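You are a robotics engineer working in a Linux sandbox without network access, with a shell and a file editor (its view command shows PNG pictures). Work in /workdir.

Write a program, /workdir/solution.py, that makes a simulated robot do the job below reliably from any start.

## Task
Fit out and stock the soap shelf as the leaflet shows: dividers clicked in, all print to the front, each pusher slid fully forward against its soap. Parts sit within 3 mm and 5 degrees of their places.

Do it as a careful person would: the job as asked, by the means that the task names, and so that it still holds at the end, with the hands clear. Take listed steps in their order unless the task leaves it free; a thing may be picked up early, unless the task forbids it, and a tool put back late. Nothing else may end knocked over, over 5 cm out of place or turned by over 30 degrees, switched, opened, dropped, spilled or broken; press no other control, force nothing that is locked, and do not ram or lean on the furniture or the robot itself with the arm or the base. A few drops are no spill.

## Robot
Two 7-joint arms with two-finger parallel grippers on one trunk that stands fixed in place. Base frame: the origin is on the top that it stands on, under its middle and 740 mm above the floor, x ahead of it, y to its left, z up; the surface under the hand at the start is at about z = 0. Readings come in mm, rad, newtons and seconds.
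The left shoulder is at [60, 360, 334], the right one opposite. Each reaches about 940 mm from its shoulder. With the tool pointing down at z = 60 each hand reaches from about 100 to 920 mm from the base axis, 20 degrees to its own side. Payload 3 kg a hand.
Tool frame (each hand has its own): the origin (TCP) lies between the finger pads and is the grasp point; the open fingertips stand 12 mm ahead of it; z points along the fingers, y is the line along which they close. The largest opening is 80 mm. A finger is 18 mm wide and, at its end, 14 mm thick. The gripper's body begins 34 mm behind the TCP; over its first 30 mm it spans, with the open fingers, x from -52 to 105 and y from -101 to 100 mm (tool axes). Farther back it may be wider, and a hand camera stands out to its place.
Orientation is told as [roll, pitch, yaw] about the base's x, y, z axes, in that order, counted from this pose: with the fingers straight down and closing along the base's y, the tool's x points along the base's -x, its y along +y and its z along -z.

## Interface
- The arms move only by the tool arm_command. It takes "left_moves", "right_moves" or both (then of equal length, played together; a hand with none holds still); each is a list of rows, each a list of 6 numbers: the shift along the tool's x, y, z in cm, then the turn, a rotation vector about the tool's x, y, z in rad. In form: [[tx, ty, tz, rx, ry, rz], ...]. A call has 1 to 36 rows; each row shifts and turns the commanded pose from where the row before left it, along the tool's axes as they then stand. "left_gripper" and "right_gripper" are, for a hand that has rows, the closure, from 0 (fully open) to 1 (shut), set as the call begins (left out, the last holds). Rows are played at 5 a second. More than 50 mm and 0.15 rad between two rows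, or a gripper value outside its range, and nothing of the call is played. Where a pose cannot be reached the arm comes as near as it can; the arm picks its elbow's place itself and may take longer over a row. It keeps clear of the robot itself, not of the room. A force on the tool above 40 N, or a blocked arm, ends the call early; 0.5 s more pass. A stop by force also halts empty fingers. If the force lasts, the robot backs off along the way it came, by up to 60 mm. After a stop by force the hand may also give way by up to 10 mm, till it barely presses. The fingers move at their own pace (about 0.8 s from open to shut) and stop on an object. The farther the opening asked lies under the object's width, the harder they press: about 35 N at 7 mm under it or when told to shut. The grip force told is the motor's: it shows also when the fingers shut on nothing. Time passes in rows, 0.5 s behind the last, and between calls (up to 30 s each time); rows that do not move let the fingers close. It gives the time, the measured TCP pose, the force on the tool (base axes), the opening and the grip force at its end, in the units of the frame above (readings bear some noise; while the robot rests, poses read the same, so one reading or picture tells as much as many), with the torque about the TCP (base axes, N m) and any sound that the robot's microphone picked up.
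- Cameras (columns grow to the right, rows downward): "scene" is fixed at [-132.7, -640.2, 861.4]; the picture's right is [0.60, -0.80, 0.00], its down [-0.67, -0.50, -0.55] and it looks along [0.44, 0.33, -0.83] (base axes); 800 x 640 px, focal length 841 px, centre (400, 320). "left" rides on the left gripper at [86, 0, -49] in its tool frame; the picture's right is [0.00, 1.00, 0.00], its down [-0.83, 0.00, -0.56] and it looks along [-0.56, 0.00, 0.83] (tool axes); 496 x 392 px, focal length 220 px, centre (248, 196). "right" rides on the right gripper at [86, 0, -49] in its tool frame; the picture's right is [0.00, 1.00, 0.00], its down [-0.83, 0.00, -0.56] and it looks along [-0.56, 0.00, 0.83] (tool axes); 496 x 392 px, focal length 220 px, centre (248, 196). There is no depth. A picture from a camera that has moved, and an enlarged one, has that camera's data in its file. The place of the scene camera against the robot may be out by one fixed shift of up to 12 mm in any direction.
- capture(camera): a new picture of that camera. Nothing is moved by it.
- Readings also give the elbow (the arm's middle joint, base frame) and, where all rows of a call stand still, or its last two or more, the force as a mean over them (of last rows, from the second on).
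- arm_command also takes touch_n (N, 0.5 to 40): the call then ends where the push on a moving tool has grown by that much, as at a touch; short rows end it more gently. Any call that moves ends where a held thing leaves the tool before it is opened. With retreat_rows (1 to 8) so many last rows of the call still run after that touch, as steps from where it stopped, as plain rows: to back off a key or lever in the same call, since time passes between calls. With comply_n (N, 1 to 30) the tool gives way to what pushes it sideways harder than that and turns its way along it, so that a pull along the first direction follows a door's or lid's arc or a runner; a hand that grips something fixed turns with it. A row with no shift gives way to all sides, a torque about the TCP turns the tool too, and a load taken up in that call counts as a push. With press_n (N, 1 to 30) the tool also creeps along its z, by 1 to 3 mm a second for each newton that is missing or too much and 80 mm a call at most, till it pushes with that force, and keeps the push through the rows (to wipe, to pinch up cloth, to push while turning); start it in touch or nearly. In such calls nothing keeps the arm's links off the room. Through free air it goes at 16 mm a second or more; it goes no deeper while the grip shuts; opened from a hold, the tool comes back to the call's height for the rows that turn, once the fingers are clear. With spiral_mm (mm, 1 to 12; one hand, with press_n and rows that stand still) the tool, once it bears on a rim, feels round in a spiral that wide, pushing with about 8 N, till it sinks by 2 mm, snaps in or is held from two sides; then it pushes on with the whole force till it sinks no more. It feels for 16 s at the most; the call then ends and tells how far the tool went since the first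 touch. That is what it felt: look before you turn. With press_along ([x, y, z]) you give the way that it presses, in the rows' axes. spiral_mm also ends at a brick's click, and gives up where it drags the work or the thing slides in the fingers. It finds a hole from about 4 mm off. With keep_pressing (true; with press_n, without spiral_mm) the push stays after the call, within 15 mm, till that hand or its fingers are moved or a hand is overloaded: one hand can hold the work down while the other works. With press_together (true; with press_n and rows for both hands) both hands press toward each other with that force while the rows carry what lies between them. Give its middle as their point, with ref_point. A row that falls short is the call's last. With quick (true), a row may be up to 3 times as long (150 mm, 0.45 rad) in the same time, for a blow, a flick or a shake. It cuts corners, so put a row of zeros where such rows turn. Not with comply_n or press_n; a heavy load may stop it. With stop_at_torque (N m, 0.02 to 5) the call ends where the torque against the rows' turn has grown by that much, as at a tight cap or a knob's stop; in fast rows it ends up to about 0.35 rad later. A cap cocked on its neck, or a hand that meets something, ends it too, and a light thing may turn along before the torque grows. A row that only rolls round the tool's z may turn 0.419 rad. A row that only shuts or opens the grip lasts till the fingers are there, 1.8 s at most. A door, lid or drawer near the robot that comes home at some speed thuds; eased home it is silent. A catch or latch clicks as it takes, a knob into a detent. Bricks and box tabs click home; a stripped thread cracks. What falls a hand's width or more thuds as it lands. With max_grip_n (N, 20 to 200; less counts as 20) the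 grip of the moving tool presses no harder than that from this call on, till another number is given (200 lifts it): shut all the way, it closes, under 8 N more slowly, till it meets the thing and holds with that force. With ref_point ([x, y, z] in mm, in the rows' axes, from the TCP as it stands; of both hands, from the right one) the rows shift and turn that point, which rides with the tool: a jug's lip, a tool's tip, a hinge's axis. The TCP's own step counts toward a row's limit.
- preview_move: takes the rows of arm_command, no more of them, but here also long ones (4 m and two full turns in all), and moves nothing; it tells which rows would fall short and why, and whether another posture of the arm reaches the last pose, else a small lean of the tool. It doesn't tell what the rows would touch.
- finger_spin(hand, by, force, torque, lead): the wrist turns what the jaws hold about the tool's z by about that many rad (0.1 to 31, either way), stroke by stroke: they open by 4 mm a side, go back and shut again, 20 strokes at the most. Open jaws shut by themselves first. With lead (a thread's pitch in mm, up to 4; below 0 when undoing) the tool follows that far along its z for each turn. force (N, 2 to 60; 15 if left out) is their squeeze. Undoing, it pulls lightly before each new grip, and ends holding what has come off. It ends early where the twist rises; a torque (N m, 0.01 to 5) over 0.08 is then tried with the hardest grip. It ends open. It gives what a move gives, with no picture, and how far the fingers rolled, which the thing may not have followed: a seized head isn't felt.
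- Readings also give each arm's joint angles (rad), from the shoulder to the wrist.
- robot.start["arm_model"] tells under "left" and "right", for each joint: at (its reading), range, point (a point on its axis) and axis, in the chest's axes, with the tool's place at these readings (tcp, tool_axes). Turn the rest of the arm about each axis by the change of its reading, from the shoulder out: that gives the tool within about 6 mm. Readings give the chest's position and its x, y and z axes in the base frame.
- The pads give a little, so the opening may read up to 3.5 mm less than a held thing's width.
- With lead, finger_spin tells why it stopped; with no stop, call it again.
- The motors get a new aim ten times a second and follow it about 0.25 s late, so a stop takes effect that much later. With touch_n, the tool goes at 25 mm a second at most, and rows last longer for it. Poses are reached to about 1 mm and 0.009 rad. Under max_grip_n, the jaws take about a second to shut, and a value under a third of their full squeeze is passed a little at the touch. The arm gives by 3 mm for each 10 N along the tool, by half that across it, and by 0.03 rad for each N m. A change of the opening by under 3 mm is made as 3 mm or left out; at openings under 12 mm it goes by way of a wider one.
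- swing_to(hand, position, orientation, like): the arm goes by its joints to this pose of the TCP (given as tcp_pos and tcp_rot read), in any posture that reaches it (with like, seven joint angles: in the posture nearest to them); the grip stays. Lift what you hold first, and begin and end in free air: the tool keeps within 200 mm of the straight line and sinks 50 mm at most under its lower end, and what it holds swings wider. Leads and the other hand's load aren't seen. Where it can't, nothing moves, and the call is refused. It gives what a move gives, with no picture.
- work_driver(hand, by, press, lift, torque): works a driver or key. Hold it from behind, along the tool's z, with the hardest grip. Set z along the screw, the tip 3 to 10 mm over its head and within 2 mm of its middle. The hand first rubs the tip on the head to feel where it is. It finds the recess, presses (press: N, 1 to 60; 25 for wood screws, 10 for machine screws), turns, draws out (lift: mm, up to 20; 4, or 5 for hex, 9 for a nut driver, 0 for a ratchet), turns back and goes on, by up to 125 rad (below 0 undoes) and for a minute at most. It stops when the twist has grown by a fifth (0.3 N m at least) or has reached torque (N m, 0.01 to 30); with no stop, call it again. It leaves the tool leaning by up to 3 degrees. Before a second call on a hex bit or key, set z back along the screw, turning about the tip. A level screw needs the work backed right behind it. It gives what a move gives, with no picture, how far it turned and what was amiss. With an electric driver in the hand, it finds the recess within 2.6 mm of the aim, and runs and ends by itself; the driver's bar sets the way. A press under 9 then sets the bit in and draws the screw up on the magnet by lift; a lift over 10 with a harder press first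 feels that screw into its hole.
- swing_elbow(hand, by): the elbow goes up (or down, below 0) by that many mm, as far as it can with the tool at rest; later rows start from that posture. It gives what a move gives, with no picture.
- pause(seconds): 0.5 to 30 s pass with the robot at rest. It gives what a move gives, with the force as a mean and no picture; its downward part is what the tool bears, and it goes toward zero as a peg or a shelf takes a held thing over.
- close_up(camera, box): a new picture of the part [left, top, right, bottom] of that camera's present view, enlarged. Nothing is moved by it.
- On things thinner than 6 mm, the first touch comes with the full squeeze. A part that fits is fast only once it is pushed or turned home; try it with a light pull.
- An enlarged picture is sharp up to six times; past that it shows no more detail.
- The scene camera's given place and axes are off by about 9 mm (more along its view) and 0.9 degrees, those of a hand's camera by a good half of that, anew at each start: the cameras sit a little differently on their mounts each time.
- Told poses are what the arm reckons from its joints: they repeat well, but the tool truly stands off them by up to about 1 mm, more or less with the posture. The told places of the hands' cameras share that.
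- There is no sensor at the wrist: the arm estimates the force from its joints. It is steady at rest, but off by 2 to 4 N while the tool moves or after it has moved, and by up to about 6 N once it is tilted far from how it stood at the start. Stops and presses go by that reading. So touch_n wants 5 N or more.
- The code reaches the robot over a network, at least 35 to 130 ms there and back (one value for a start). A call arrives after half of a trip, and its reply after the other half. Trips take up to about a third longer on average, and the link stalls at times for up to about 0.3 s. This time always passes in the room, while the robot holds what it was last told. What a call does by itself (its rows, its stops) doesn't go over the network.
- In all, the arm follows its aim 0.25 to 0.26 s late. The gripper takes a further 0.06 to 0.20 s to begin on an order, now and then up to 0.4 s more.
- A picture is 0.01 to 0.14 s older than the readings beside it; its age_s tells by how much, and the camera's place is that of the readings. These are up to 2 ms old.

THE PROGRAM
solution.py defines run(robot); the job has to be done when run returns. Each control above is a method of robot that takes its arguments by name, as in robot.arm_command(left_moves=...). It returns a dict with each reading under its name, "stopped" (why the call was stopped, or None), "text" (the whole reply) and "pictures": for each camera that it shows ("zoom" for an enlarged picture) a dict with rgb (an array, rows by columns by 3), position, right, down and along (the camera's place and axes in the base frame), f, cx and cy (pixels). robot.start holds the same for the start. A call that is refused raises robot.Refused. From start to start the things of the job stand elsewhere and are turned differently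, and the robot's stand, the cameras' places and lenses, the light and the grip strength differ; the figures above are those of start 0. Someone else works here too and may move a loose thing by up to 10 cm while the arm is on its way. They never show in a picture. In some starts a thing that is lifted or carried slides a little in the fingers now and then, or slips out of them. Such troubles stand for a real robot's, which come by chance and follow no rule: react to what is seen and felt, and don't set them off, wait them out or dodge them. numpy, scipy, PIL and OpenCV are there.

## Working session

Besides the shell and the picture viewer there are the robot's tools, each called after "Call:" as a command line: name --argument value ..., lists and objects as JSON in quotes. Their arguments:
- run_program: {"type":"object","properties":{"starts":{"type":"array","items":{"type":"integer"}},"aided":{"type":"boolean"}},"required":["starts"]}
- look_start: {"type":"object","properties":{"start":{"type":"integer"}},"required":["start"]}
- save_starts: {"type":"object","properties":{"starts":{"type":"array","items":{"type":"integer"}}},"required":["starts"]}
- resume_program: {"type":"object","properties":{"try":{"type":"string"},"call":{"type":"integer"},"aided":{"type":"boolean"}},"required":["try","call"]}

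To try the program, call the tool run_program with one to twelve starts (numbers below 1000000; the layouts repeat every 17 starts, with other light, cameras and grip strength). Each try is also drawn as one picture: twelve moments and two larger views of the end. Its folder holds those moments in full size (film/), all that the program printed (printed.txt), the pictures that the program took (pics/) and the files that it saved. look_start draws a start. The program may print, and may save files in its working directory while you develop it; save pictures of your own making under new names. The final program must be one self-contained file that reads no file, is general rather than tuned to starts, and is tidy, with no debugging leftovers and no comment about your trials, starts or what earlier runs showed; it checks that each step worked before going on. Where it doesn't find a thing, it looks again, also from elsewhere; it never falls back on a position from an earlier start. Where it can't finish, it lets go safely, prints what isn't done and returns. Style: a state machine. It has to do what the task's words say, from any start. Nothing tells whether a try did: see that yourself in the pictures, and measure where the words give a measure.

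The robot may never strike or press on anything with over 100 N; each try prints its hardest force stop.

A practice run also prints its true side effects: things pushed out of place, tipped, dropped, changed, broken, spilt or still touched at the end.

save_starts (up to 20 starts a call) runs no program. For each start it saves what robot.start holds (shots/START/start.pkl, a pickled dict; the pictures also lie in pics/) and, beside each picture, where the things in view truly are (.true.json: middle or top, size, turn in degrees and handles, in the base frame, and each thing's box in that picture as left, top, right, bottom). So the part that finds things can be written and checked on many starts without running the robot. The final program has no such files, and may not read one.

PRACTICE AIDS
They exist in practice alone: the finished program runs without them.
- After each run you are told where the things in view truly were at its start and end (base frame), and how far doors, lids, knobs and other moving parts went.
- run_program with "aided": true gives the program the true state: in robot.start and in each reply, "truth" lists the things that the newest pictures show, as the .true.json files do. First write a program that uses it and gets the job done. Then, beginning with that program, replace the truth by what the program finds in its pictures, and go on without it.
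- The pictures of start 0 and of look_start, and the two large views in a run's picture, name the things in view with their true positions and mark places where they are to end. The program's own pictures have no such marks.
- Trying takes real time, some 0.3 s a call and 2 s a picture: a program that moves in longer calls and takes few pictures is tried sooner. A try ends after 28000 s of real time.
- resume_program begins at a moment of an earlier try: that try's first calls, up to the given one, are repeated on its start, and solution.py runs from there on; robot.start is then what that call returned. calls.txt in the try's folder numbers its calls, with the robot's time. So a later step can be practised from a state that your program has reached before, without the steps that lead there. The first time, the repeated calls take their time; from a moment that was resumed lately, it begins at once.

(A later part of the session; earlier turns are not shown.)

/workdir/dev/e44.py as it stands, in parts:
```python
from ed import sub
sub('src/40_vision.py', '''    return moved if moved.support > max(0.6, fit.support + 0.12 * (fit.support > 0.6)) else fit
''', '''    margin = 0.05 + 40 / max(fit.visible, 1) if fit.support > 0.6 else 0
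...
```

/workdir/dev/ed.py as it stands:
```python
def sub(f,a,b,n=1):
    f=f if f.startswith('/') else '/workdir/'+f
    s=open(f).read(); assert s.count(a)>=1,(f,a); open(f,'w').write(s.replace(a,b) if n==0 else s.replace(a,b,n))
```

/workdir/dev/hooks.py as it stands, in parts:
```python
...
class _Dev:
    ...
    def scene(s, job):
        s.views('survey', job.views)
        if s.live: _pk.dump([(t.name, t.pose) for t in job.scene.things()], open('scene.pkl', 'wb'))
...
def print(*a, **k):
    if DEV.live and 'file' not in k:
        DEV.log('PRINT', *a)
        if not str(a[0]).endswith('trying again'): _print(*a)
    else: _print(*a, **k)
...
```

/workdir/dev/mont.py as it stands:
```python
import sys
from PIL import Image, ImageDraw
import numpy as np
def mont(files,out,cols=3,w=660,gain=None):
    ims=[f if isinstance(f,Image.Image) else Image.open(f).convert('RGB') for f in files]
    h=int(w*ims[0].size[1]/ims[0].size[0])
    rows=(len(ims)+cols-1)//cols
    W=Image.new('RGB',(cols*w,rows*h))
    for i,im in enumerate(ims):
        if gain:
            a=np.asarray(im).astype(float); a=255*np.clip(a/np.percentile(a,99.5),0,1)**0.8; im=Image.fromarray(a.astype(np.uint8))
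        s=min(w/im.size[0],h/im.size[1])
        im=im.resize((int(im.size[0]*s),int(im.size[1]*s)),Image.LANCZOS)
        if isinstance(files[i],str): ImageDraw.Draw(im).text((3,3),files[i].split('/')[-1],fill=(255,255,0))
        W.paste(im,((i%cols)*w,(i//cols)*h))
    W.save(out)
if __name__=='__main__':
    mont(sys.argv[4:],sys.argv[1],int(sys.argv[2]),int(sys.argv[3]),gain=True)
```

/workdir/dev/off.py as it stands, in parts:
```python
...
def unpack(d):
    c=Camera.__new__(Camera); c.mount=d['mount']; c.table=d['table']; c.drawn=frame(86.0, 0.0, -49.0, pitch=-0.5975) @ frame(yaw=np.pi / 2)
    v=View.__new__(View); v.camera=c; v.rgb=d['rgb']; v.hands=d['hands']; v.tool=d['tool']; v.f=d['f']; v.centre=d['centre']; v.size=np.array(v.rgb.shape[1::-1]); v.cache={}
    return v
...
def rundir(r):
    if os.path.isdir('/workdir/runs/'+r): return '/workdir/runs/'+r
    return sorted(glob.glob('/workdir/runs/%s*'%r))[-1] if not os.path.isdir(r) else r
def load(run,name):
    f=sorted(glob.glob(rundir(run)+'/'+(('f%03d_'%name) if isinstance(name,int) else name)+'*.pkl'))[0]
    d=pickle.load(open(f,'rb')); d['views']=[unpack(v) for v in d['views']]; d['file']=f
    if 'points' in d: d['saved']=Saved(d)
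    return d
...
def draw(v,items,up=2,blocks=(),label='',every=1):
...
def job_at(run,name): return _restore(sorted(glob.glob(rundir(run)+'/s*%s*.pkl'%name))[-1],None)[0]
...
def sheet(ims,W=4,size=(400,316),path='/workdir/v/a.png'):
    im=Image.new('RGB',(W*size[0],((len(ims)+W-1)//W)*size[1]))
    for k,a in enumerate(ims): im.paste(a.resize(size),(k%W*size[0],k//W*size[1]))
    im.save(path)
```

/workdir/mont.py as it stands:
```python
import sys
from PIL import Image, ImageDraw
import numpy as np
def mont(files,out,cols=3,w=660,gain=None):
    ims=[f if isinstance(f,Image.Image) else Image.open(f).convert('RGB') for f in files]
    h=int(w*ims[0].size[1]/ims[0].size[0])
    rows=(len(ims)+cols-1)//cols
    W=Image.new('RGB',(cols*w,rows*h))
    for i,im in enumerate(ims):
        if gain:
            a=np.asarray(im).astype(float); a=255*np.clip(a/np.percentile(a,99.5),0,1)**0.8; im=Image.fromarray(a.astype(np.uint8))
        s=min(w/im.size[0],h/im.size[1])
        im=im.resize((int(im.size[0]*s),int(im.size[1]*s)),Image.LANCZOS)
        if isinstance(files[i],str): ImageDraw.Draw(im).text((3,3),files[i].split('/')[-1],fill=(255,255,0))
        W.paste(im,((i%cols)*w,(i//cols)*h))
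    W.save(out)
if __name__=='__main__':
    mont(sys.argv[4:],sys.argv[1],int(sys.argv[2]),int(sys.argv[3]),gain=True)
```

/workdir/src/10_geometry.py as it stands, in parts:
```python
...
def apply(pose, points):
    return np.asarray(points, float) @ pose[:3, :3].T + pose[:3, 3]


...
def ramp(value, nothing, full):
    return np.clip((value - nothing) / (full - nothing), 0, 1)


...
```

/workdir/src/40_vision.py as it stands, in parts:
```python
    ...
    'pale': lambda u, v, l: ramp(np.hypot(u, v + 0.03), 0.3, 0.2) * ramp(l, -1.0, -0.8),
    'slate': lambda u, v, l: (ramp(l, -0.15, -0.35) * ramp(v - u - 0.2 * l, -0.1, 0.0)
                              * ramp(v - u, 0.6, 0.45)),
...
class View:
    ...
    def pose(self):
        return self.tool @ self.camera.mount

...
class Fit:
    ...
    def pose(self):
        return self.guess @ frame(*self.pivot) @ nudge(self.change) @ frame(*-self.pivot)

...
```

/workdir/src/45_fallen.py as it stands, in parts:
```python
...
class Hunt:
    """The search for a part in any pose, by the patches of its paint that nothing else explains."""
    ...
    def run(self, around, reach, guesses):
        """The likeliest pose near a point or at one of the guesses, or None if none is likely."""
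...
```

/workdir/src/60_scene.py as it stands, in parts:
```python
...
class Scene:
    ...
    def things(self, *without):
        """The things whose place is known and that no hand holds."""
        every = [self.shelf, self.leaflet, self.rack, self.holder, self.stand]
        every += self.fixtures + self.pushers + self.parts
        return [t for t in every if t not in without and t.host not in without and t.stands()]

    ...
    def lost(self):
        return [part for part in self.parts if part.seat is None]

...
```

```bash
cd /workdir; cat src/50_arms.py src/68_crew.py; cat dev/t83.py; cat dev/brief.sh
```

```text
# -------------------------------------------------------------------------------------- arms

SAFE_Z = 125.0                     # hands and loads travel with their lowest point above this
SHOULDER_MARGIN = 20.0             # the robot keeps this much more distance from the other shoulder
STILL = [0.0] * 6
RESTS = np.array([[-1.40, -0.60, 0.45, 2.46, 0.30, 1.25, -0.3],     # hand out to the side, with
                  [-0.87, -0.65, 0.00, 2.47, 0.00, 1.30, 0.0],      # the shoulder turned in
                  [-0.30, -0.65, -0.52, 2.47, -0.32, 1.28, 0.3],    # different ways
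                  [0.20, -0.72, -0.89, 2.37, -0.56, 1.32, 0.3],
                  [0.50, -0.64, -1.06, 2.23, -0.57, 1.30, 0.3],
                  [0.75, -0.80, -1.16, 2.17, -0.73, 1.42, 0.4]])


def above(tool, height):
    """The pose so far over a tool pose, setting out square to the line along which it closes."""
    return frame(*(height * Z - min(height, 40) * tool[2, 1] * tool[:3, 1])) @ tool


def behind(tool, distance):
    return tool @ frame(z=-distance)


def path_from(tool, length, way=above):
    return [way(tool, part) for part in np.linspace(0, length, int(length / 22) + 2)]


def rows_through(poses):
    return [(step_of(inverse(a) @ b) * (0.1, 0.1, 0.1, 1, 1, 1)).tolist()
            for a, b in zip(poses, poses[1:])]


class Trouble(Exception):
    """A step did not go as it should."""


class Space:
    """How much room the postures of one arm leave to the things and to the robot itself."""

    def __init__(self, arm, things, on_tool, other_q=None):
        self.chain, self.on_tool = arm.chain, on_tool
        self.solids = Solids([(t.pose, block) for t in things
                              for block in (t.shape.blocks if t.host is None else [t.shape.bounds])])
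        self.shunned = blocks_of(t for t in things if t.shape in (SHELF, LEAFLET) and arm.load)
        self.table = Solids([table_under(things, 120)]) if arm.load else None
        other_q = arm.other.q if other_q is None else other_q
        centres, self.other_radii = arm.other.chain.balls(other_q[None], arm.other.balls())
        self.other_centres = centres[0]
        self.other_radii[2] += SHOULDER_MARGIN
        link = np.r_[self.chain.ball_link, np.full(len(on_tool), 7)]
        self.pairs = np.nonzero((link[:, None] >= 4) & (link <= 1))
        self.own_margins = np.interp(link[self.pairs[0]], (4, 7), (6, 25))
        self.swinging = np.arange(len(link)) >= 4
        self.hand, self.other_hand = link == 7, len(self.chain.ball_link)

    def room(self, q, floor=0.0, hand=True):
        """The least gap of each posture. Without hand, it may near the things and the other hand."""
        centres, radii = self.chain.balls(q, self.on_tool)
        judged = self.swinging if hand else self.swinging & ~self.hand
        things = np.minimum(self.solids.distance(centres[:, judged]), centres[:, judged, 2] - floor)
        other = cdist(centres.reshape(-1, 3), self.other_centres) - self.other_radii
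        other = other.reshape(len(q), len(radii), -1)
        if not hand:
            other[:, self.hand, self.other_hand - 2:] = np.inf
            other[:, self.other_hand - 2:, self.other_hand:] = np.inf
        other = other.min(2)
        a, b = self.pairs
        own = np.linalg.norm(centres[:, a] - centres[:, b], axis=2) - radii[a] - radii[b]
        return np.min([(things - radii[judged]).min(1), (other - radii).min(1) - 28,
                       (own - self.own_margins).min(1)], 0)

    def lowest(self, q):
        centres, radii = self.chain.balls(q, self.on_tool)
        return (centres[..., 2] - radii).min(1)

    def postures(self, path):
        """Postures at the end of a path of tool poses that rows can follow, and their costs."""
        q = self.chain.solve(path[0])
        cost = np.zeros(len(q))
        for k, pose in enumerate(path):
            if len(q):
                before = q
                q, arrived = self.chain.follow(q, pose)
                slack, swing = self.chain.slack(q).min(1), abs(q - before).max(1)
                last = k == len(path) - 1
                room = self.room(q, hand=last) if last or k % 3 == 0 else np.full(len(q), 99)
                cost = np.maximum(cost, 3 * ramp(slack, 0.25, 0.03) + 3 * ramp(room, 30, 0)
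                                  + 3 * ramp(swing, 0.1, 0.3))
                good = arrived & (slack > 0.03) & (room > 3) & (swing < 0.3)
                q, cost = q[good], cost[good]
        return q, cost + 0.25 * abs(q[:, 4]) + 0.2 * abs(q[:, 2])

    def lift(self, tool, foot, rim):
        """The cost of working at a tool pose, and how far to rise from it before travelling."""
        best = np.inf, None
        for penalty, height in ((0, max(SAFE_Z, rim + 50)), (2, rim + 50), (3.5, rim + 20)):
            if penalty < best[0] and len(self.chain.solve(tool)):
                cost = penalty + self.postures(path_from(tool, height - foot))[1].min(initial=np.inf)
                best = min(best, (cost, height - foot), key=lambda option: option[0])
        return best

    def lengths(self, starts, goal):
        """How long the swings from some postures to one are. A load is best kept low over open table."""
        lengths = np.linalg.norm(starts - goal, axis=1)
        if self.shunned:
            q = np.linspace(starts, goal, 11)[1:-1].reshape(-1, 7)
            tcp = self.chain.balls(q, np.zeros((1, 4)))[0][:, -1]
            below = tcp * (1, 1, 0)
            over = Solids(self.shunned).distance(below[:, None] + np.outer((0, 80, 160), Z)).min(1) < 25
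            awkward = over | (tcp[:, 0] < 150) | (self.table.distance(below) > 1)
            lengths *= 1 + (5 * awkward + 2 * ramp(tcp[:, 2], 230, 450)).reshape(9, -1).mean(0)
        return lengths + 0.1

    def route(self, start, goal, refused):
        """Postures to swing through, by the shortest free way among random stepping stones."""
        ends = np.array([start, goal])
        floor = min(SAFE_Z - 25, self.lowest(ends).min() - 20)
        at_ends = self.room(ends, floor) - 2

        def free(q):
            away = abs(q[:, None] - ends).max(2)
            return self.room(q, floor) > np.minimum(25, (at_ends + 40 * away).min(1))

        def passable(a, b):
            line = np.linspace(a, b, int(abs(b - a).max() / 0.03) + 2)
            banned = any(abs(line - q).max(1).min() < 0.15 for q in refused)
            return not banned and free(line[::6]).all() and free(line).all()

        def way_out(q):
            for _ in range(6):
                near = q + random.normal(0, 0.06, (80, 7))
                q = near[(self.room(near, floor) - 999 * (self.chain.slack(near).min(1) < 0.08)).argmax()]
                yield q

        random, stones, known = np.random.default_rng(len(refused)), ends, {}
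        for spread in (0.15, 0.3, 0.5, 0.8, 1.2, 0.4):
            new = start + (goal - start) * np.clip(random.uniform(-0.2, 1.2, (120, 1)), 0, 1)
            new = new + random.normal(0, spread, new.shape)
            new = new[self.chain.slack(new).min(1) > 0.08]
            stones = np.vstack([stones, new[free(new)][:35],
                                *(q for end in ends[at_ends < 25] for q in way_out(end))])
            length = np.array([self.lengths(stones, stone) for stone in stones])
            for edge in (edge for edge, passes in known.items() if not passes):
                length[edge] = length[edge[::-1]] = 0
            for _ in range(150):
                total, after = dijkstra(length, indices=1, return_predecessors=True)
                if not np.isfinite(total[0]):
                    break
                way = [0]
                while way[-1] != 1:
                    edge = (way[-1], after[way[-1]])
                    if edge not in known:
                        known[edge] = passable(*stones[list(edge)])
                    if not known[edge]:
                        length[edge] = length[edge[::-1]] = 0
                        break
                    way.append(edge[1])
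                else:
                    return stones[way]
        return None


class Arm:
    """One arm with its hand and camera: its last readings and its plain moves."""

    def __init__(self, robot, side):
        self.robot, self.side = robot, side
        self.chain, self.camera = Chain(robot.start, side), Camera(robot.start['pictures'][side])
        self.other = self.load = self.grip = None
        self.snapped = False
        self.read(robot.start)
        self.outward = 1 if side == 'left' else -1

    def read(self, reply):
        self.q = np.array(reply[self.side + '_joint angles'], float)
        self.width = reply[self.side + '_gripper_width']
        self.force = np.array(reply[self.side + '_ft_force'], float)
        roll, pitch, yaw = reply[self.side + '_tcp_rot']
        self.pose = frame(*reply[self.side + '_tcp_pos'], yaw, pitch, roll) @ FINGERS_DOWN

    def heed(self, reply):
        """Take in a reply, and make sure that the hands still hold what they held."""
        stopped = reply['stopped']
        self.snapped |= 'snap' in reply['text']
        DEV.reply(self, reply)  # dev
        if 'left the tool' in reply['text']:
            reply = self.robot.pause(seconds=1.5)
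        for arm in (self, self.other):
            arm.read(reply)
        for arm in (self, self.other):
            if arm.has_lost_load():
                raise Trouble(f'the {arm.load.name} has slipped out of the {arm.side} hand')
        return stopped

    def has_lost_load(self):
        return self.load is not None and self.width < max(0.4 * self.grip.width, self.grip.width - 5)

    def balls(self, width=None, shape=None, seat=None):
        """The hand and what it holds as balls in the tool frame: as now, or as planned."""
        if width is None:
            width = self.width
            shape, seat = (self.load.shape, self.load.seat) if self.load else (None, None)
        if shape is None:
            return hand_balls(width)
        held = shape.balls()
        return np.r_[hand_balls(width), np.c_[apply(seat, held[:, :3]), held[:, 3]]]

    def rest_for(self, pose):
        """The nearest resting posture that leaves the other hand room above a pose."""
        busy = [(*pose[:2, 3], z) for z in (150, 250, 350, 450)]
        centres, radii = self.chain.balls(RESTS, hand_balls(0))
        radii[2] += SHOULDER_MARGIN
        room = (np.linalg.norm(centres[:, :, None] - busy, axis=3).min(2) - radii).min(1)
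        return RESTS[(np.minimum(room, 170) - 5 * abs(RESTS - self.q).max(1)).argmax()]

    def command(self, rows, **options):
        return self.heed(self.robot.arm_command(**{self.side + '_moves': rows}, **options))

    def glide(self, target, pace=30.0, **options):
        """Move the tool straight to a pose, by so many mm a row. Tells why it stopped, if so."""
        distance, angle = apart(self.pose, target)
        count = min(34, int(max(distance / pace, angle / 0.1)) + 1)
        rows = rows_through([between(self.pose, target, k / count) for k in range(count + 1)])
        stopped = self.command(rows + [STILL] * 2, **options)
        DEV.glide(self, target, stopped, options)  # dev
        return stopped

    def move(self, target, pace=30.0):
        """Glide through free air."""
        for _ in range(2):
            if self.glide(target, pace):
                break
            if apart(self.pose, target)[0] < 4:
                return
        raise Trouble(f'the {self.side} hand did not get where it should')

    def ease(self, target):
        """Creep up to a pose, so as to stop neither short of it nor beyond."""
        way = unit(target[:3, 3] - self.pose[:3, 3])
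        aim = frame(*-0.4 * way) @ target
        for _ in range(6):
            if self.glide(aim, 0.6, touch_n=7) or (self.pose[:3, 3] - aim[:3, 3]) @ way > -0.1:
                break

    def can_follow(self, path):
        moves = {self.side + '_moves': rows_through([self.pose, *path])}
        text = self.robot.preview_move(**moves)['text']
        if 'every row is in reach' not in text: DEV.log('   preview', text[:200])  # dev
        return 'every row is in reach' in text

    def jaws(self, width, force=200):
        closure = float(np.clip(1 - width / 80, 0, 1))
        self.command([STILL] * 7, max_grip_n=force, **{self.side + '_gripper': closure})

    def swing(self, q, pose):
        angles = np.array(angles_of(pose @ FINGERS_DOWN))
        stopped = self.heed(self.robot.swing_to(hand=self.side, position=pose[:3, 3].tolist(),
                                                orientation=angles.tolist(), like=q.tolist()))
        DEV.swing(self, q, pose, stopped)  # dev
        if stopped:
            raise Trouble(f'the {self.side} arm was stopped on its way')

    def astray(self, q):
        """Whether some link is far from where that posture has it."""
        here, there = self.chain.balls(np.array([self.q, q]), hand_balls(0))[0][:, 4:]
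        return np.linalg.norm(here - there, axis=1).max() > 45

    def travel(self, things, goal, pose):
        """Swing to a posture, round the things, in hops short enough to keep to the route."""
        space, refused = Space(self, things, self.balls()), []
        for _ in range(6):
            way = space.route(self.q, goal, refused)
            if way is None:
                return False
            hops = [q for a, b in zip(way, way[1:])
                    for q in np.linspace(a, b, int(abs(b - a).max() / 0.9) + 2)[1:]]
            for q in hops:
                halfway = (self.q + q) / 2
                try:
                    self.swing(q, pose if q is hops[-1] else self.chain.tool_pose(q))
                except self.robot.Refused as why:
                    DEV.refused(self, space, why, q)  # dev
                    refused.append(halfway)
                    break
                if self.astray(q):
                    break
            else:
                return True
        return False

    def look(self, points=None, box=None):
        """A picture of the hand's camera: whole, or enlarged to some points or a box."""
        if points is not None:
            box = self.camera.window(self.pose, points)
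        if box is None or box[2] - box[0] > 0.9 * self.camera.size[0]:
            picture = self.robot.capture(camera=self.side)['pictures'][self.side]
        else:
            picture = self.robot.close_up(camera=self.side, box=box)['pictures']['zoom']
        in_the_way = hand_shape(self.width, camera=False).placed(self.pose) + self.other.blocks()
        return View(picture, self.camera, self.pose[:3, 3], in_the_way)

    def blocks(self):
        centres, radii = self.chain.balls(self.q[None], np.zeros((0, 4)))
        links = [(frame(*c), 0.85 * r * np.tile((-1, 1), 3)) for c, r in zip(centres[0], radii)]
        return links + hand_shape(self.width).placed(self.pose)

    def look_widely(self):
        """The whole view, as four enlarged pictures that overlap a little."""
        width, height = self.camera.size
        w, h = int(0.53 * width), int(0.53 * height)
        return [self.look(box=[int(x), int(y), int(x + w), int(y + h)])
                for x in (0, width - w) for y in (0, height - h)]


# ------------------------------------------------------------------------ both arms together

OUTLOOKS = (((430, 390, 0.6), (430, 100, 0.6)), ((400, 480, 0.2), (330, 200, 0.15)),
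            ((260, 330, -0.1), (540, 20, 0.75)))


class Crew:
    """The two arms among the things: how they get about, meet and look round."""

    def __init__(self, robot):
        self.arms = left, right = Arm(robot, 'left'), Arm(robot, 'right')
        left.other, right.other = right, left
        self.scene = Scene()
        self.unseen = [unseen(0, 440, -700, 700, 165), unseen(440, 740, -700, 700, 275)]

    def obstacles(self, *without):
        return self.scene.things(*without) + self.unseen

    def go(self, arm, path):
        """Bring the tool to the end of a path, in a posture from which rows can follow it back."""
        things = self.obstacles()
        postures, costs = Space(arm, things, arm.balls()).postures(path)
        costs = costs + 0.4 * np.linalg.norm(postures - arm.q, axis=1)
        for _ in range(4):
            if np.isfinite(costs).any():
                q = postures[costs.argmin()]
                if arm.travel(things, q, path[-1]) and (len(path) == 1 or arm.can_follow(path[-2::-1])):
                    return True
                costs[abs(postures - q).max(1) < 0.3] = np.inf
        return False

    def park(self, arm, busy_at=frame(400)):
        """Send an arm to rest; after the other one, should that be in its way."""
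        def rests(one):
            q = one.rest_for(busy_at)
            return abs(one.q - q).max() < 0.2 or one.travel(self.obstacles(), q, one.chain.tool_pose(q))

        if not (rests(arm) or rests(arm.other) and rests(arm)):
            raise Trouble(f'the {arm.side} arm finds no way to its rest')

    def visit(self, arm, poses):
        """Go to the first of these poses that the arm reaches with ease."""
        space = Space(arm, self.obstacles(), arm.balls())
        return any((space.postures([pose])[1] < 2.5).any() and self.go(arm, [pose]) for pose in poses)

    def back_off(self):
        """Take the hands apart if they are together, and up if they are among the things."""
        for arm in sorted(self.arms, key=lambda arm: arm.load is not None):
            if not arm.load and apart(arm.pose, arm.other.pose)[0] < 190:
                arm.glide(behind(arm.pose, 90), 15)
            from_body = min(((arm.pose[:3, 3] - one.chain.shoulder) * (1, 1, 0) for one in self.arms),
                            key=np.linalg.norm)
            for aside in (0, 5, 8, 15):
                missing = SAFE_Z - Space(arm, self.obstacles(), arm.balls()).lowest(arm.q[None])[0]
                if missing > 15:
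                    arm.glide(frame(*aside * unit(from_body)) @ arm.pose, touch_n=7)
                    arm.glide(above(arm.pose, min(30, missing)), 8)
                    arm.glide(raised(arm.pose, max(0, missing - 30)), 20)

    def meet(self, giver, tools):
        """Hold the load out, and bring the other hand behind one of these tool poses on it."""
        for q, pose, tool in meetings(giver, tools, self.obstacles())[:4]:
            self.park(giver.other, pose)
            if (giver.travel(self.obstacles(), q, pose)
                    and self.go(giver.other, path_from(giver.load.pose @ tool, 110, behind))):
                return True
        return False

    def look_over(self, outlooks):
        """Views of the whole table."""
        views = []
        for arm in sorted(self.arms, key=lambda arm: -arm.outward * arm.pose[1, 3]):
            self.park(arm)
        for arm in (arm for arm in self.arms if not arm.load):
            for x, y, pitch in outlooks:
                if self.go(arm, [frame(x, y * arm.outward, 480, pitch=pitch) @ FINGERS_DOWN]):
                    views += arm.look_widely()
            if arm.camera.table is None:
                arm.look().learn_table()
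            self.park(arm)
        return views

    def look_across(self, arm):
        """A view, if one can be had, of the flat side of a held plate from the other hand."""
        bearing = np.arctan2(arm.pose[1, 1], arm.pose[0, 1])
        poses = [viewpoint(arm.load.middle(), distance, bearing + swerve + side, lean)
                 for lean in (-35, -20) for swerve in (0.5, -0.5, 0, 0.9, -0.9)
                 for side in (0, np.pi) for distance in (300, 380)]
        if not self.visit(arm.other, poses):
            return []
        view = arm.other.look(arm.load.corners(12))
        self.park(arm.other, arm.pose)
        return [view]

    def look_round(self, point, distance, corners=None):
        """Views of a point from all sides, whole or enlarged to some corners."""
        views, yaws = [], [2.4, 0.8, -0.8, -2.4]
        for arm in sorted(self.arms, key=lambda arm: -arm.outward * point[1]):
            if not arm.load and len(views) < 3:
                self.park(arm.other, frame(*point))
                for yaw in sorted(yaws, key=lambda yaw: yaw * np.sign(yaw_of(arm.pose @ FINGERS_DOWN)),
                                  reverse=True):
                    poses = [viewpoint(point, distance + more, yaw + swerve, lean)
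                             for lean in (-15, 0, 20) for more in (0, 70) for swerve in (0, 0.4, -0.4)]
                    if self.visit(arm, poses):
                        views.append(arm.look(corners))
                        yaws.remove(yaw)
        DEV.views('round%04d' % DEV.count, views)  # dev
        return views
from off import *
import re
part_no=int(sys.argv[1]); only=sys.argv[2:] ; out=[]
k=0
for d in sorted(glob.glob('/workdir/runs/03[5-9]*')+glob.glob('/workdir/runs/04*')):
    if not os.path.exists(d+'/log.txt'): continue
    log=open(d+'/log.txt',errors='ignore').read()
    for m in re.finditer(r'== search  call (\d+).*?(?=\n== |\Z)',log,re.S):
        n=int(m.group(1)); f=re.findall(r'found ([a-z ]+) \(array\(\[([^\]]*)\]',m.group(0))
        rounds=[r for r in sorted(glob.glob(d+'/v_round*.pkl')) if int(r[-8:-4])>n]
        if not rounds or not glob.glob(d+'/s%04d_search.pkl'%n): continue
        k+=1
        if k%2!=part_no: continue
        try: job=job_at(d,'%04d_search'%n)
        except Exception as e: continue
        part=job.scene.lost()[0]
        if only and not any(o in part.name for o in only): continue
        f=[x for x in f if x[0]==part.name]
        want=np.array([float(x) for x in f[-1][1].split(',')]) if f else None
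        vs=[unpack(v) for v in pickle.load(open(rounds[0],'rb'))['views']]
        if not vs: continue
        at=apply(part.last_seen[0],part.shape.middle)
        pose=Hunt(vs,part,job.scene.things(part)).run(at,230,part.last_seen)
        res='none' if pose is None else 'n/a' if want is None else '%.0f'%min(np.linalg.norm((pose@fl)[:3,3]-want) for fl in part.shape.flips(X,Y,Z))
        print(os.path.basename(d),n,part.name.replace(' ','_'),res,flush=True)
#!/bin/bash
# brief.sh RUNPREFIX
for d in /workdir/runs/$1*; do echo "## $(basename $d) $(grep '^==' $d/log.txt | tail -1 | cut -c3-) refused $(grep -c '^refused' $d/log.txt) handovers $(grep -c '^== hand_over' $d/log.txt)"
grep -E "TROUBLE|STUCK|SLID|VERDICT|PRINT Not|^== show" $d/log.txt | cut -c1-${2:-260} | uniq -c | sed 's/^ *1 /  /' | head -${3:-14}; done
```

```bash
cd /workdir/dev; cat off.py | head -80; cat hooks.py | head -150; ls /tmp/*.txt /workdir/v/*.txt 2>/dev/null | head -30
```

```text
import pickle,time,json,glob,os,sys
for _f in sorted(glob.glob('/workdir/src/*.py'))+['/workdir/dev/hooks.py']: exec(compile(open(_f).read(),_f,'exec'))
from PIL import Image, ImageDraw
from mont import mont
LAY=json.load(open('/workdir/v/layouts.json'))
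def unpack(d):
    c=Camera.__new__(Camera); c.mount=d['mount']; c.table=d['table']; c.drawn=frame(86.0, 0.0, -49.0, pitch=-0.5975) @ frame(yaw=np.pi / 2)
    v=View.__new__(View); v.camera=c; v.rgb=d['rgb']; v.hands=d['hands']; v.tool=d['tool']; v.f=d['f']; v.centre=d['centre']; v.size=np.array(v.rgb.shape[1::-1]); v.cache={}
    return v
class Saved:
    def __init__(s,d): s.points,s.ways,s.own=d['points'],d['ways'],d['own']
    def placed(s,p): return [(p@a,b) for a,b in s.own]
def rundir(r):
    if os.path.isdir('/workdir/runs/'+r): return '/workdir/runs/'+r
    return sorted(glob.glob('/workdir/runs/%s*'%r))[-1] if not os.path.isdir(r) else r
def load(run,name):
    f=sorted(glob.glob(rundir(run)+'/'+(('f%03d_'%name) if isinstance(name,int) else name)+'*.pkl'))[0]
    d=pickle.load(open(f,'rb')); d['views']=[unpack(v) for v in d['views']]; d['file']=f
    if 'points' in d: d['saved']=Saved(d)
    return d
def gray(a,s=1): return Image.fromarray(np.uint8(np.clip(a*255*s,0,255))).convert('RGB')
def draw(v,items,up=2,blocks=(),label='',every=1):
    a=v.rgb.astype(float); a=255*np.clip(a/np.percentile(a,99.5),0,1)**0.7
    im=Image.fromarray(a.astype(np.uint8)).resize((a.shape[1]*up,a.shape[0]*up),Image.BICUBIC); d=ImageDraw.Draw(im)
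    B=list(blocks)+[x for s,p in items for x in s.placed(p)]
    for k,(s,p) in enumerate(items):
        px,ok=v.sees(apply(p,s.points[::every]),B)
        for u in (px[ok]+.5)*up-.5: d.rectangle([u[0]-.6,u[1]-.6,u[0]+.6,u[1]+.6],fill=[(255,0,0),(0,255,255),(255,0,255)][k%3])
    d.text((4,4),label,fill=(255,255,0))
    return im
import __main__
class Refused(Exception): pass
__main__.Refused=Refused
def job_at(run,name): return _restore(sorted(glob.glob(rundir(run)+'/s*%s*.pkl'%name))[-1],None)[0]
def views_of(run,job,lo=1,hi=9999):
    out=[]
    for f in sorted(glob.glob(rundir(run)+'/pics/*_zoom.json')):
        n=int(os.path.basename(f).split('_')[0])
        if not lo<=n<=hi: continue
        p=json.load(open(f)); p['rgb']=np.array(Image.open(f[:-4]+'png').convert('RGB'))
        cam=job.arms[0 if p['position'][1]>0 else 1].camera
        v=View(p,cam,np.zeros(3),[]); v.tool[:3,3]=np.array(p['position'])-v.tool[:3,:3]@cam.drawn[:3,3]
        v.hands=hand_shape(80,camera=False).placed(v.tool); v.n=n; out.append(v)
    return out
def sheet(ims,W=4,size=(400,316),path='/workdir/v/a.png'):
    im=Image.new('RGB',(W*size[0],((len(ims)+W-1)//W)*size[1]))
    for k,a in enumerate(ims): im.paste(a.resize(size),(k%W*size[0],k//W*size[1]))
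    im.save(path)


import pickle as _pk, time as _time, os as _os
from PIL import Image as _Image, ImageDraw as _Draw
np.set_printoptions(precision=2, suppress=True, linewidth=200)
class _Dev:
    n = 0; t = 0.0; truth = None; live = False; calls = 0; opts = {}; quiet = False
    def start(s, robot):
        s.live = True; s.t0 = _time.time(); s.robot = robot
        s.truth = robot.start.get('truth')
        _pk.dump(robot.start, open('start.pkl', 'wb'))
    def log(s, *a):
        if not s.live:
            if not s.quiet: print(*a)
            return
        with open('log.txt', 'a') as f: print(*a, file=f)
    def reply(s, arm, r):
        s.t = r['time_s']; s.calls += 1
        keep = [l for l in r['text'].split('\n') if not l.startswith(('left_', 'right_', 'time_s', 'chest', 'left joints', 'right joints')) and l.strip()]
        s.text = ' | '.join(keep)
    def glide(s, arm, target, stopped, options):
        e = arm.pose[:3, 3] - target[:3, 3]; r = Rotation.from_matrix(arm.pose[:3, :3] @ target[:3, :3].T).as_rotvec() * 1e3
        s.log('    glide', arm.side[0], target[:3, 3].round(1), 'err', e.round(1), r.round(), 'F', arm.force.round(), 'w', arm.width, options or '', s.text.replace('the force on the tool changed by as much as was asked', 'TOUCH').split('; the commanded')[0][:200])
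    def swing(s, arm, q, pose, stopped):
        dq = abs(arm.q - q).max()
        if dq > 0.05 or stopped or len(s.text) > 150: s.log('    swing', arm.side[0], pose[:3, 3].round(), q, 'dq %.2f' % dq, stopped or '', s.text[:250])
    def refused(s, arm, space, why, q):
        c, r = arm.chain.balls(q[None], space.on_tool); d = cdist(c[0], space.other_centres) - space.other_radii - r[:, None]
        s.log('refused', str(why)[:24], arm.side[0], arm.q, q, 'other', arm.other.q, 'room %.0f' % space.room(q[None])[0], 'gap %.0f' % d.min(), [int(k) for k in np.unravel_index(d.argmin(), d.shape)])
    def verdict(s, job):
        try: s.robot.capture(camera='scene')
        except Exception: pass
        r = s.robot.capture(camera='scene'); T = r.get('truth')
        if not T: return
        _pk.dump(T, open('end_truth.pkl', 'wb')); out = []; shelf = job.scene.shelf.pose
        for step in job.steps:
            for pl in step:
                if pl.shape is PUSHER: continue
                kind = {DIVIDER: 'divider', STOP: 'front stop', SIGN: 'sign', BOX: '%s soap box' % pl.flavour, TICKET: '%s soap ticket' % pl.flavour}[pl.shape]
                seat = pl.seat.copy()
                if pl.shape is BOX: seat[0, 3] = -56 if 'first' in pl.name else -24
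                want = apply(shelf @ seat, pl.shape.middle); c = [t for t in T if kind in t['name'] and 'centre' in t]
                t = min(c, key=lambda t: np.linalg.norm(t['centre'] - want)) if c else None
                if t is None or np.linalg.norm(t['centre'] - want) > 25: out.append(pl.name + ' ?'); continue
                d = t['centre'] - want; yaw = (t['yaw'] + 90 - np.degrees(yaw_of(shelf)) + 180) % 360 - 180
                if pl.shape in (DIVIDER, STOP): yaw = (yaw + 90) % 180 - 90
                if np.linalg.norm(d) > 2.4 or t['tilt'] > 3 or abs(yaw) > 3: out.append('%s %s tilt %s yaw %.0f' % (pl.name, d.round(1), t['tilt'], yaw))
        s.log('VERDICT', out)
    def state(s, job, state):
        s.now = state.__name__
        s.log('== %s  call %d t=%.0f real=%.0f' % (state.__name__, s.count, s.t, _time.time() - getattr(s, 't0', 0)))
        if s.live and state.__name__ not in ('survey', 'calibrate', 'take_stock'): _snapshot(job, state)
    def found(s, thing, pose):
        if pose is not None and thing.shape in (DIVIDER, STOP, SIGN, BOX, TICKET) and thing.seat is not None: s.held(thing)
        s.log('  found', thing.name, None if pose is None else (pose[:3, 3].round(1), round(float(np.degrees(yaw_of(pose))), 1)))
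    def pack(s, v):
        return dict(rgb=v.rgb, tool=v.tool, f=v.f, centre=v.centre, hands=v.hands, mount=v.camera.mount, table=v.camera.table)
    def fit(s, name, fit, save=True):
        s.n += 1
        s.log('   fit %03d' % s.n, name, 'sup %.2f n %d' % (fit.support, fit.visible), 'd', fit.change[:3], (fit.change[3:] * 1e3).round(1))
        if s.live and save:
            shape = [k for k, v in globals().items() if v is fit.shape]
            _pk.dump(dict(views=[s.pack(v) for v in fit.views], shape=shape[0] if shape else None, guess=fit.guess, pose=fit.pose, spread=fit.spread, blocks=fit.blocks, pivot=fit.pivot,
                          points=fit.shape.points, ways=fit.shape.ways, own=fit.shape.placed(np.eye(4))), open('f%03d_%s.pkl' % (s.n, name.replace(' ', '_')), 'wb'))
    def true_of(s, part):
        kind = {DIVIDER: 'divider', STOP: 'front stop', SIGN: 'sign', BOX: '%s soap box' % part.flavour, TICKET: '%s soap ticket' % part.flavour}[part.shape]
        c = [t for t in s.truth or [] if kind in t['name'] and 'centre' in t]
        return min(c, key=lambda t: np.linalg.norm(t['centre'] - part.middle())) if c else None
    def held(s, part):
        t = s.true_of(part)
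        if t:
            d = (t['centre'] - part.middle()) @ part.pose[:3, :3]
            s.log('   TRUE', part.name, 'd', d.round(1), 'tilt', t['tilt'], 'believed %.1f' % np.degrees(np.arccos(min(1, part.pose[2, 2]))), 'OFF' if np.linalg.norm(d) > 2.5 else '')
    def offset(s, job): return np.eye(4)
    def look(s, name, job, arm, part, pose):
        if s.opts.get('looks'):
            s.fit(name, Fit([arm.look(apply(pose, part.shape.corners))], part.shape, pose, (2, 2, 1, .02, .02, .02), job.scene.near(pose, part), pivot=(inverse(pose) @ arm.pose)[:3, 3]))
    def views(s, name, views):
        if s.live: _pk.dump(dict(views=[s.pack(v) for v in views]), open('v_%s.pkl' % name, 'wb'))
    def scene(s, job):
        s.views('survey', job.views)
        if s.live: _pk.dump([(t.name, t.pose) for t in job.scene.things()], open('scene.pkl', 'wb'))
DEV = _Dev()

class _Counting:
    def __init__(s, robot): s._r = robot; s.start = robot.start; s.Refused = robot.Refused
    def __getattr__(s, name):
        f = getattr(s._r, name)
        def call(*a, **k):
            DEV.count += 1
            r = f(*a, **k)
            if 'truth' in r and r['truth']: DEV.truth = r['truth']
            return r
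        return call
DEV.count = 0
def _named():
    return {id(v): k for k, v in globals().items() if isinstance(v, (type, Shape)) and not k.startswith('_') and getattr(v, '__module__', '').split('.')[0] not in ('scipy', 'builtins')}
def _snapshot(job, state):
    names = _named()
    class P(_pk.Pickler):
        def persistent_id(s, o):
            if isinstance(o, _Counting): return 'ROBOT'
            if isinstance(o, View): return 'NONE'
            return names.get(id(o))
    with open('s%04d_%s.pkl' % (DEV.count, state.__name__), 'wb') as f: P(f).dump((job, state.__name__, DEV.count, DEV.n))
def _restore(path, robot):
    class U(_pk.Unpickler):
        def persistent_load(s, k): return robot if k == 'ROBOT' else None if k == 'NONE' else globals()[k]
    job, name, DEV.count, DEV.n = U(open(path, 'rb')).load()
    if not hasattr(job, 'dislodged'):
        import os
        job.dislodged = []
        st = _pk.load(open(os.path.dirname(path) + '/start.pkl', 'rb'))
        for a in job.arms: a.chain = Chain(st, a.side)
        for k, v in dict(leaning={}, leans=collections.defaultdict(list), inspections=0, setbacks=0).items():
            if not hasattr(job, k): setattr(job, k, v)
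    return job, name
def run(robot):
    DEV.start(robot); robot = _Counting(robot)
    if 'resume' in DEV.opts:
        job, name = _restore(DEV.opts['resume'], robot)
        for k, v in DEV.opts.get('set', {}).items(): setattr(job, k, v)
        if 'script' in DEV.opts: return DEV.opts['script'](job)
        job.run(getattr(job, DEV.opts.get('state', name)))
    else:
        job = Job(robot)
        if 'script' in DEV.opts:
            state = job.survey
            while state != job.next_step: state = state()
            return DEV.opts['script'](job)
        job.run(job.survey)
    DEV.verdict(job)

_print = print
def print(*a, **k):
    if DEV.live and 'file' not in k:
        DEV.log('PRINT', *a)
        if not str(a[0]).endswith('trying again'): _print(*a)
    else: _print(*a, **k)
_swing = Arm.swing
def _swing_drop(self, q, pose):
    o = DEV.opts.get('drop'); part = self.load
    if o and part is not None and DEV.live and getattr(DEV, 'now', '') in ('carry', 'hand_over'):
        if not hasattr(DEV, 'rng'): DEV.rng = np.random.default_rng(int(abs(DEV.robot.start['pictures']['scene']['position'][0]) * 10) + o.get('seed', 0)); DEV.dropped = set()
        kind = {DIVIDER: 'divider', STOP: 'stop', SIGN: 'sign', BOX: 'box', TICKET: 'ticket'}[part.shape]
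        if kind not in DEV.dropped and DEV.rng.random() < o.get(kind, 0) * min(1, abs(q - self.q).max() / 0.9):
            DEV.dropped.add(kind); mid = self.q + (q - self.q) * DEV.rng.uniform(0.1, 0.9)
            _swing(self, mid, self.chain.tool_pose(mid))
            DEV.log('INJECTED DROP', part.name, self.pose[:3, 3].round())
            self.jaws(self.grip.width + 8); self.jaws(0)
/tmp/a.txt
/tmp/a1.txt
/tmp/a2.txt
/tmp/a4.txt
/tmp/a6.txt
/tmp/b.txt
/tmp/h0.txt
/tmp/h0a.txt
/tmp/h0b.txt
/tmp/h0r.txt
/tmp/h1r.txt
/tmp/t9a.txt
/tmp/t9b.txt
```

```bash
cd /workdir/dev; export OMP_NUM_THREADS=1 OPENBLAS_NUM_THREADS=1
sed -i "s#sorted(glob.glob('/workdir/runs/03\[5-9\]\*')+glob.glob('/workdir/runs/04\*'))#sorted(glob.glob('/workdir/runs/03[5-9]*')+glob.glob('/workdir/runs/0[4-9]*'))#" t83.py
(timeout 280 python3 t83.py 0 stop divider | grep -v "^ " > /tmp/old0.txt &  timeout 280 python3 t83.py 1 stop divider | grep -v "^ " > /tmp/old1.txt; wait)
python3 - <<'E'
from ed import sub
sub('src/40_vision.py',"ramp(v - u - 0.2 * l, -0.1, 0.0)","ramp(v - u - 0.45 * l, -0.03, 0.07)")
E
(timeout 280 python3 t83.py 0 stop divider | grep -v "^ " > /tmp/new0.txt &  timeout 280 python3 t83.py 1 stop divider | grep -v "^ " > /tmp/new1.txt; wait)
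for k in 0 1; do paste /tmp/old$k.txt <(awk '{print $NF}' /tmp/new$k.txt); done
```

```text
040_start36 220 divider 0	0
040_start45 300 front_stop 1	1
040_start47 924 front_stop 132	161
042_start64 101 divider 2	2
042_start67 158 divider 0	0
042_start67 324 divider none	none
042_start69 188 divider 1	1
042_start70 312 front_stop 1	1
042_start72 397 front_stop 4	4
049_start40 463 front_stop 1	1
051_start201 208 divider 32	32
051_start204 184 divider 0	0
051_start206 239 front_stop 0	0
038_start5 186 divider 1	1
040_start36 149 divider 1	1
042_start66 214 front_stop 1	1
042_start67 218 divider 0	0
042_start68 226 front_stop 2	2
042_start69 351 front_stop 0	0
042_start72 127 divider 2	2
042_start74 319 front_stop 0	0
048_start108 1053 front_stop 20	20
049_start40 262 front_stop 131	none
051_start200 327 front_stop none	515
051_start204 99 divider 1	1
051_start204 363 front_stop 299	299
```

```bash
cd /workdir/dev; export OMP_NUM_THREADS=1 OPENBLAS_NUM_THREADS=1
cat > t101.py <<'E'
from off import *
ims=[]
for r,n in (('051_start200',327),('049_start40',262),('051_start204',363),('040_start47',924)):
    d=rundir(r); job=job_at(d,'%04d_search'%n); part=job.scene.lost()[0]
    rounds=[x for x in sorted(glob.glob(d+'/v_round*.pkl')) if int(x[-8:-4])>n]
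    vs=[unpack(v) for v in pickle.load(open(rounds[0],'rb'))['views']]
    at=apply(part.last_seen[0],part.shape.middle)
    h=Hunt(vs,part,job.scene.things(part)); pose=h.run(at,230,part.last_seen)
    print(r,at,None if pose is None else pose[:3,3])
    for k in range(3):
        ims.append(draw(vs[k],[] if pose is None else [(part.shape,pose)],label=r))
sheet(ims,3,(496,392))
E
python3 t101.py; grep -a -A14 "== search  call 262" ../runs/049_start40/log.txt | cut -c1-200
```

```text
   hunt [(0.07, 0.57), (0.05, 0.8), (-0.21, 0.43), (-0.27, 0.38), (0.04, 0.27), (-0.01, 0.51), (-0.26, 0.0), (-0.39, 0.07), (0.06, 0.64), (-0.24, 0.55), (0.02, 0.3), (-0.25, 0.01), (-3.5, 0.0), (-0.24, 0.53)]
   fit 049 hunt sup 0.80 n 272 d [-2.    1.61  5.43] [ 83.1 -49.3 -46.2]
051_start200 [ 312.71 -613.59  353.4 ] [ 516.82 -326.05   61.57]
   hunt [(0.5, 0.41), (0.52, 0.53), (0.51, 0.47), (0.5, 0.53), (0.51, 0.45), (0.49, 0.48), (0.5, 0.52), (0.52, 0.53), (0.51, 0.34), (0.51, 0.4), (0.51, 0.53), (0.51, 0.47), (-1.2, 0.47), (-0.21, 0.24)]
   fit 037 hunt sup 0.53 n 649 d [0.86 0.18 0.58] [14.  26.2 17.1]
049_start40 [477.77 -70.47 201.37] None
   hunt [(0.24, 0.78), (0.25, 0.81), (-0.01, 0.48), (-0.02, 0.36), (0.02, 0.59), (-0.0, 0.79), (-0.36, 0.29), (-0.56, 0.25), (0.2, 0.75), (0.05, 0.57), (0.0, 0.64), (-0.37, 0.25), (-0.28, 0.56), (0.23, 0.82)]
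   fit 064 hunt sup 0.81 n 826 d [-0.45 -0.66 -0.36] [-13.9  10.2 -23.1]
051_start204 [ 377.73 -556.95   57.84] [ 378.66 -554.19   49.96]
   hunt [(0.23, 0.72), (0.22, 0.72), (0.23, 0.76), (0.23, 0.72), (0.19, 0.6), (0.18, 0.56), (0.21, 0.67), (0.2, 0.59), (0.23, 0.7), (0.23, 0.74), (0.18, 0.54), (0.2, 0.46), (-0.03, 0.74)]
   fit 172 hunt sup 0.76 n 482 d [0.14 5.53 0.3 ] [-117.    67.7   -3.3]
040_start47 [271.96 -15.66  35.  ] [424.37 -39.89  30.39]
== search  call 262 t=411 real=359
    swing r [503.  12. 371.] [ 0.43 -0.09  0.24  2.18  0.19  0.73 -1.62] dq 0.07  
    swing r [449.  23. 333.] [-0.28 -0.07  1.05  2.13  0.02  0.99 -0.01] dq 0.05  
   hunt [(0.42, 0.63), (0.42, 0.54), (0.42, 0.6), (0.44, 0.55), (0.42, 0.49), (0.4, 0.53), (0.42, 0.56), (0.44, 0.55), (0.42, 0.52), (0.42, 0.57), (0.42, 0.56), (0.42, 0.56), (-1.21, 0.47), (-0.21, 0.
   fit 037 hunt sup 0.63 n 578 d [-1.46 -3.77  3.22] [-47.1  18.9  25.2]
   TRUE front stop d [  49.3 -145.6  -32.4] tilt 90 believed 75.5 OFF
  found front stop (array([ 500.7, -159.3,    7.3]), 45.6)
   fit 038 shelf sup 0.84 n 808 d [ 0.13 -0.78 -0.97] [-0.  -0.   2.2]
   fit 039 stand sup 0.92 n 736 d [-3.35 -4.67  0.76] [-0.  -0.   8.1]
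   fit 040 review lemon soap sup 0.92 n 1032 d [ 0.71 -0.19  0.32] [ 0.8  0.8 -7.9]
   paint 0.83
   fit 041 review sign sup 0.85 n 1415 d [-0.37 -0.56  0.59] [-4.7 19.3  4.2]
   paint 0.86
    swing r [ 467. -162.  226.] [ 0.6  -0.11 -0.08  2.5  -0.4   0.8   0.93] dq 0.13  
    swing r [ 463. -139.  209.] [ 0.7  -0.08 -0.14  2.53 -0.43  0.68  1.69] dq 0.14  
```

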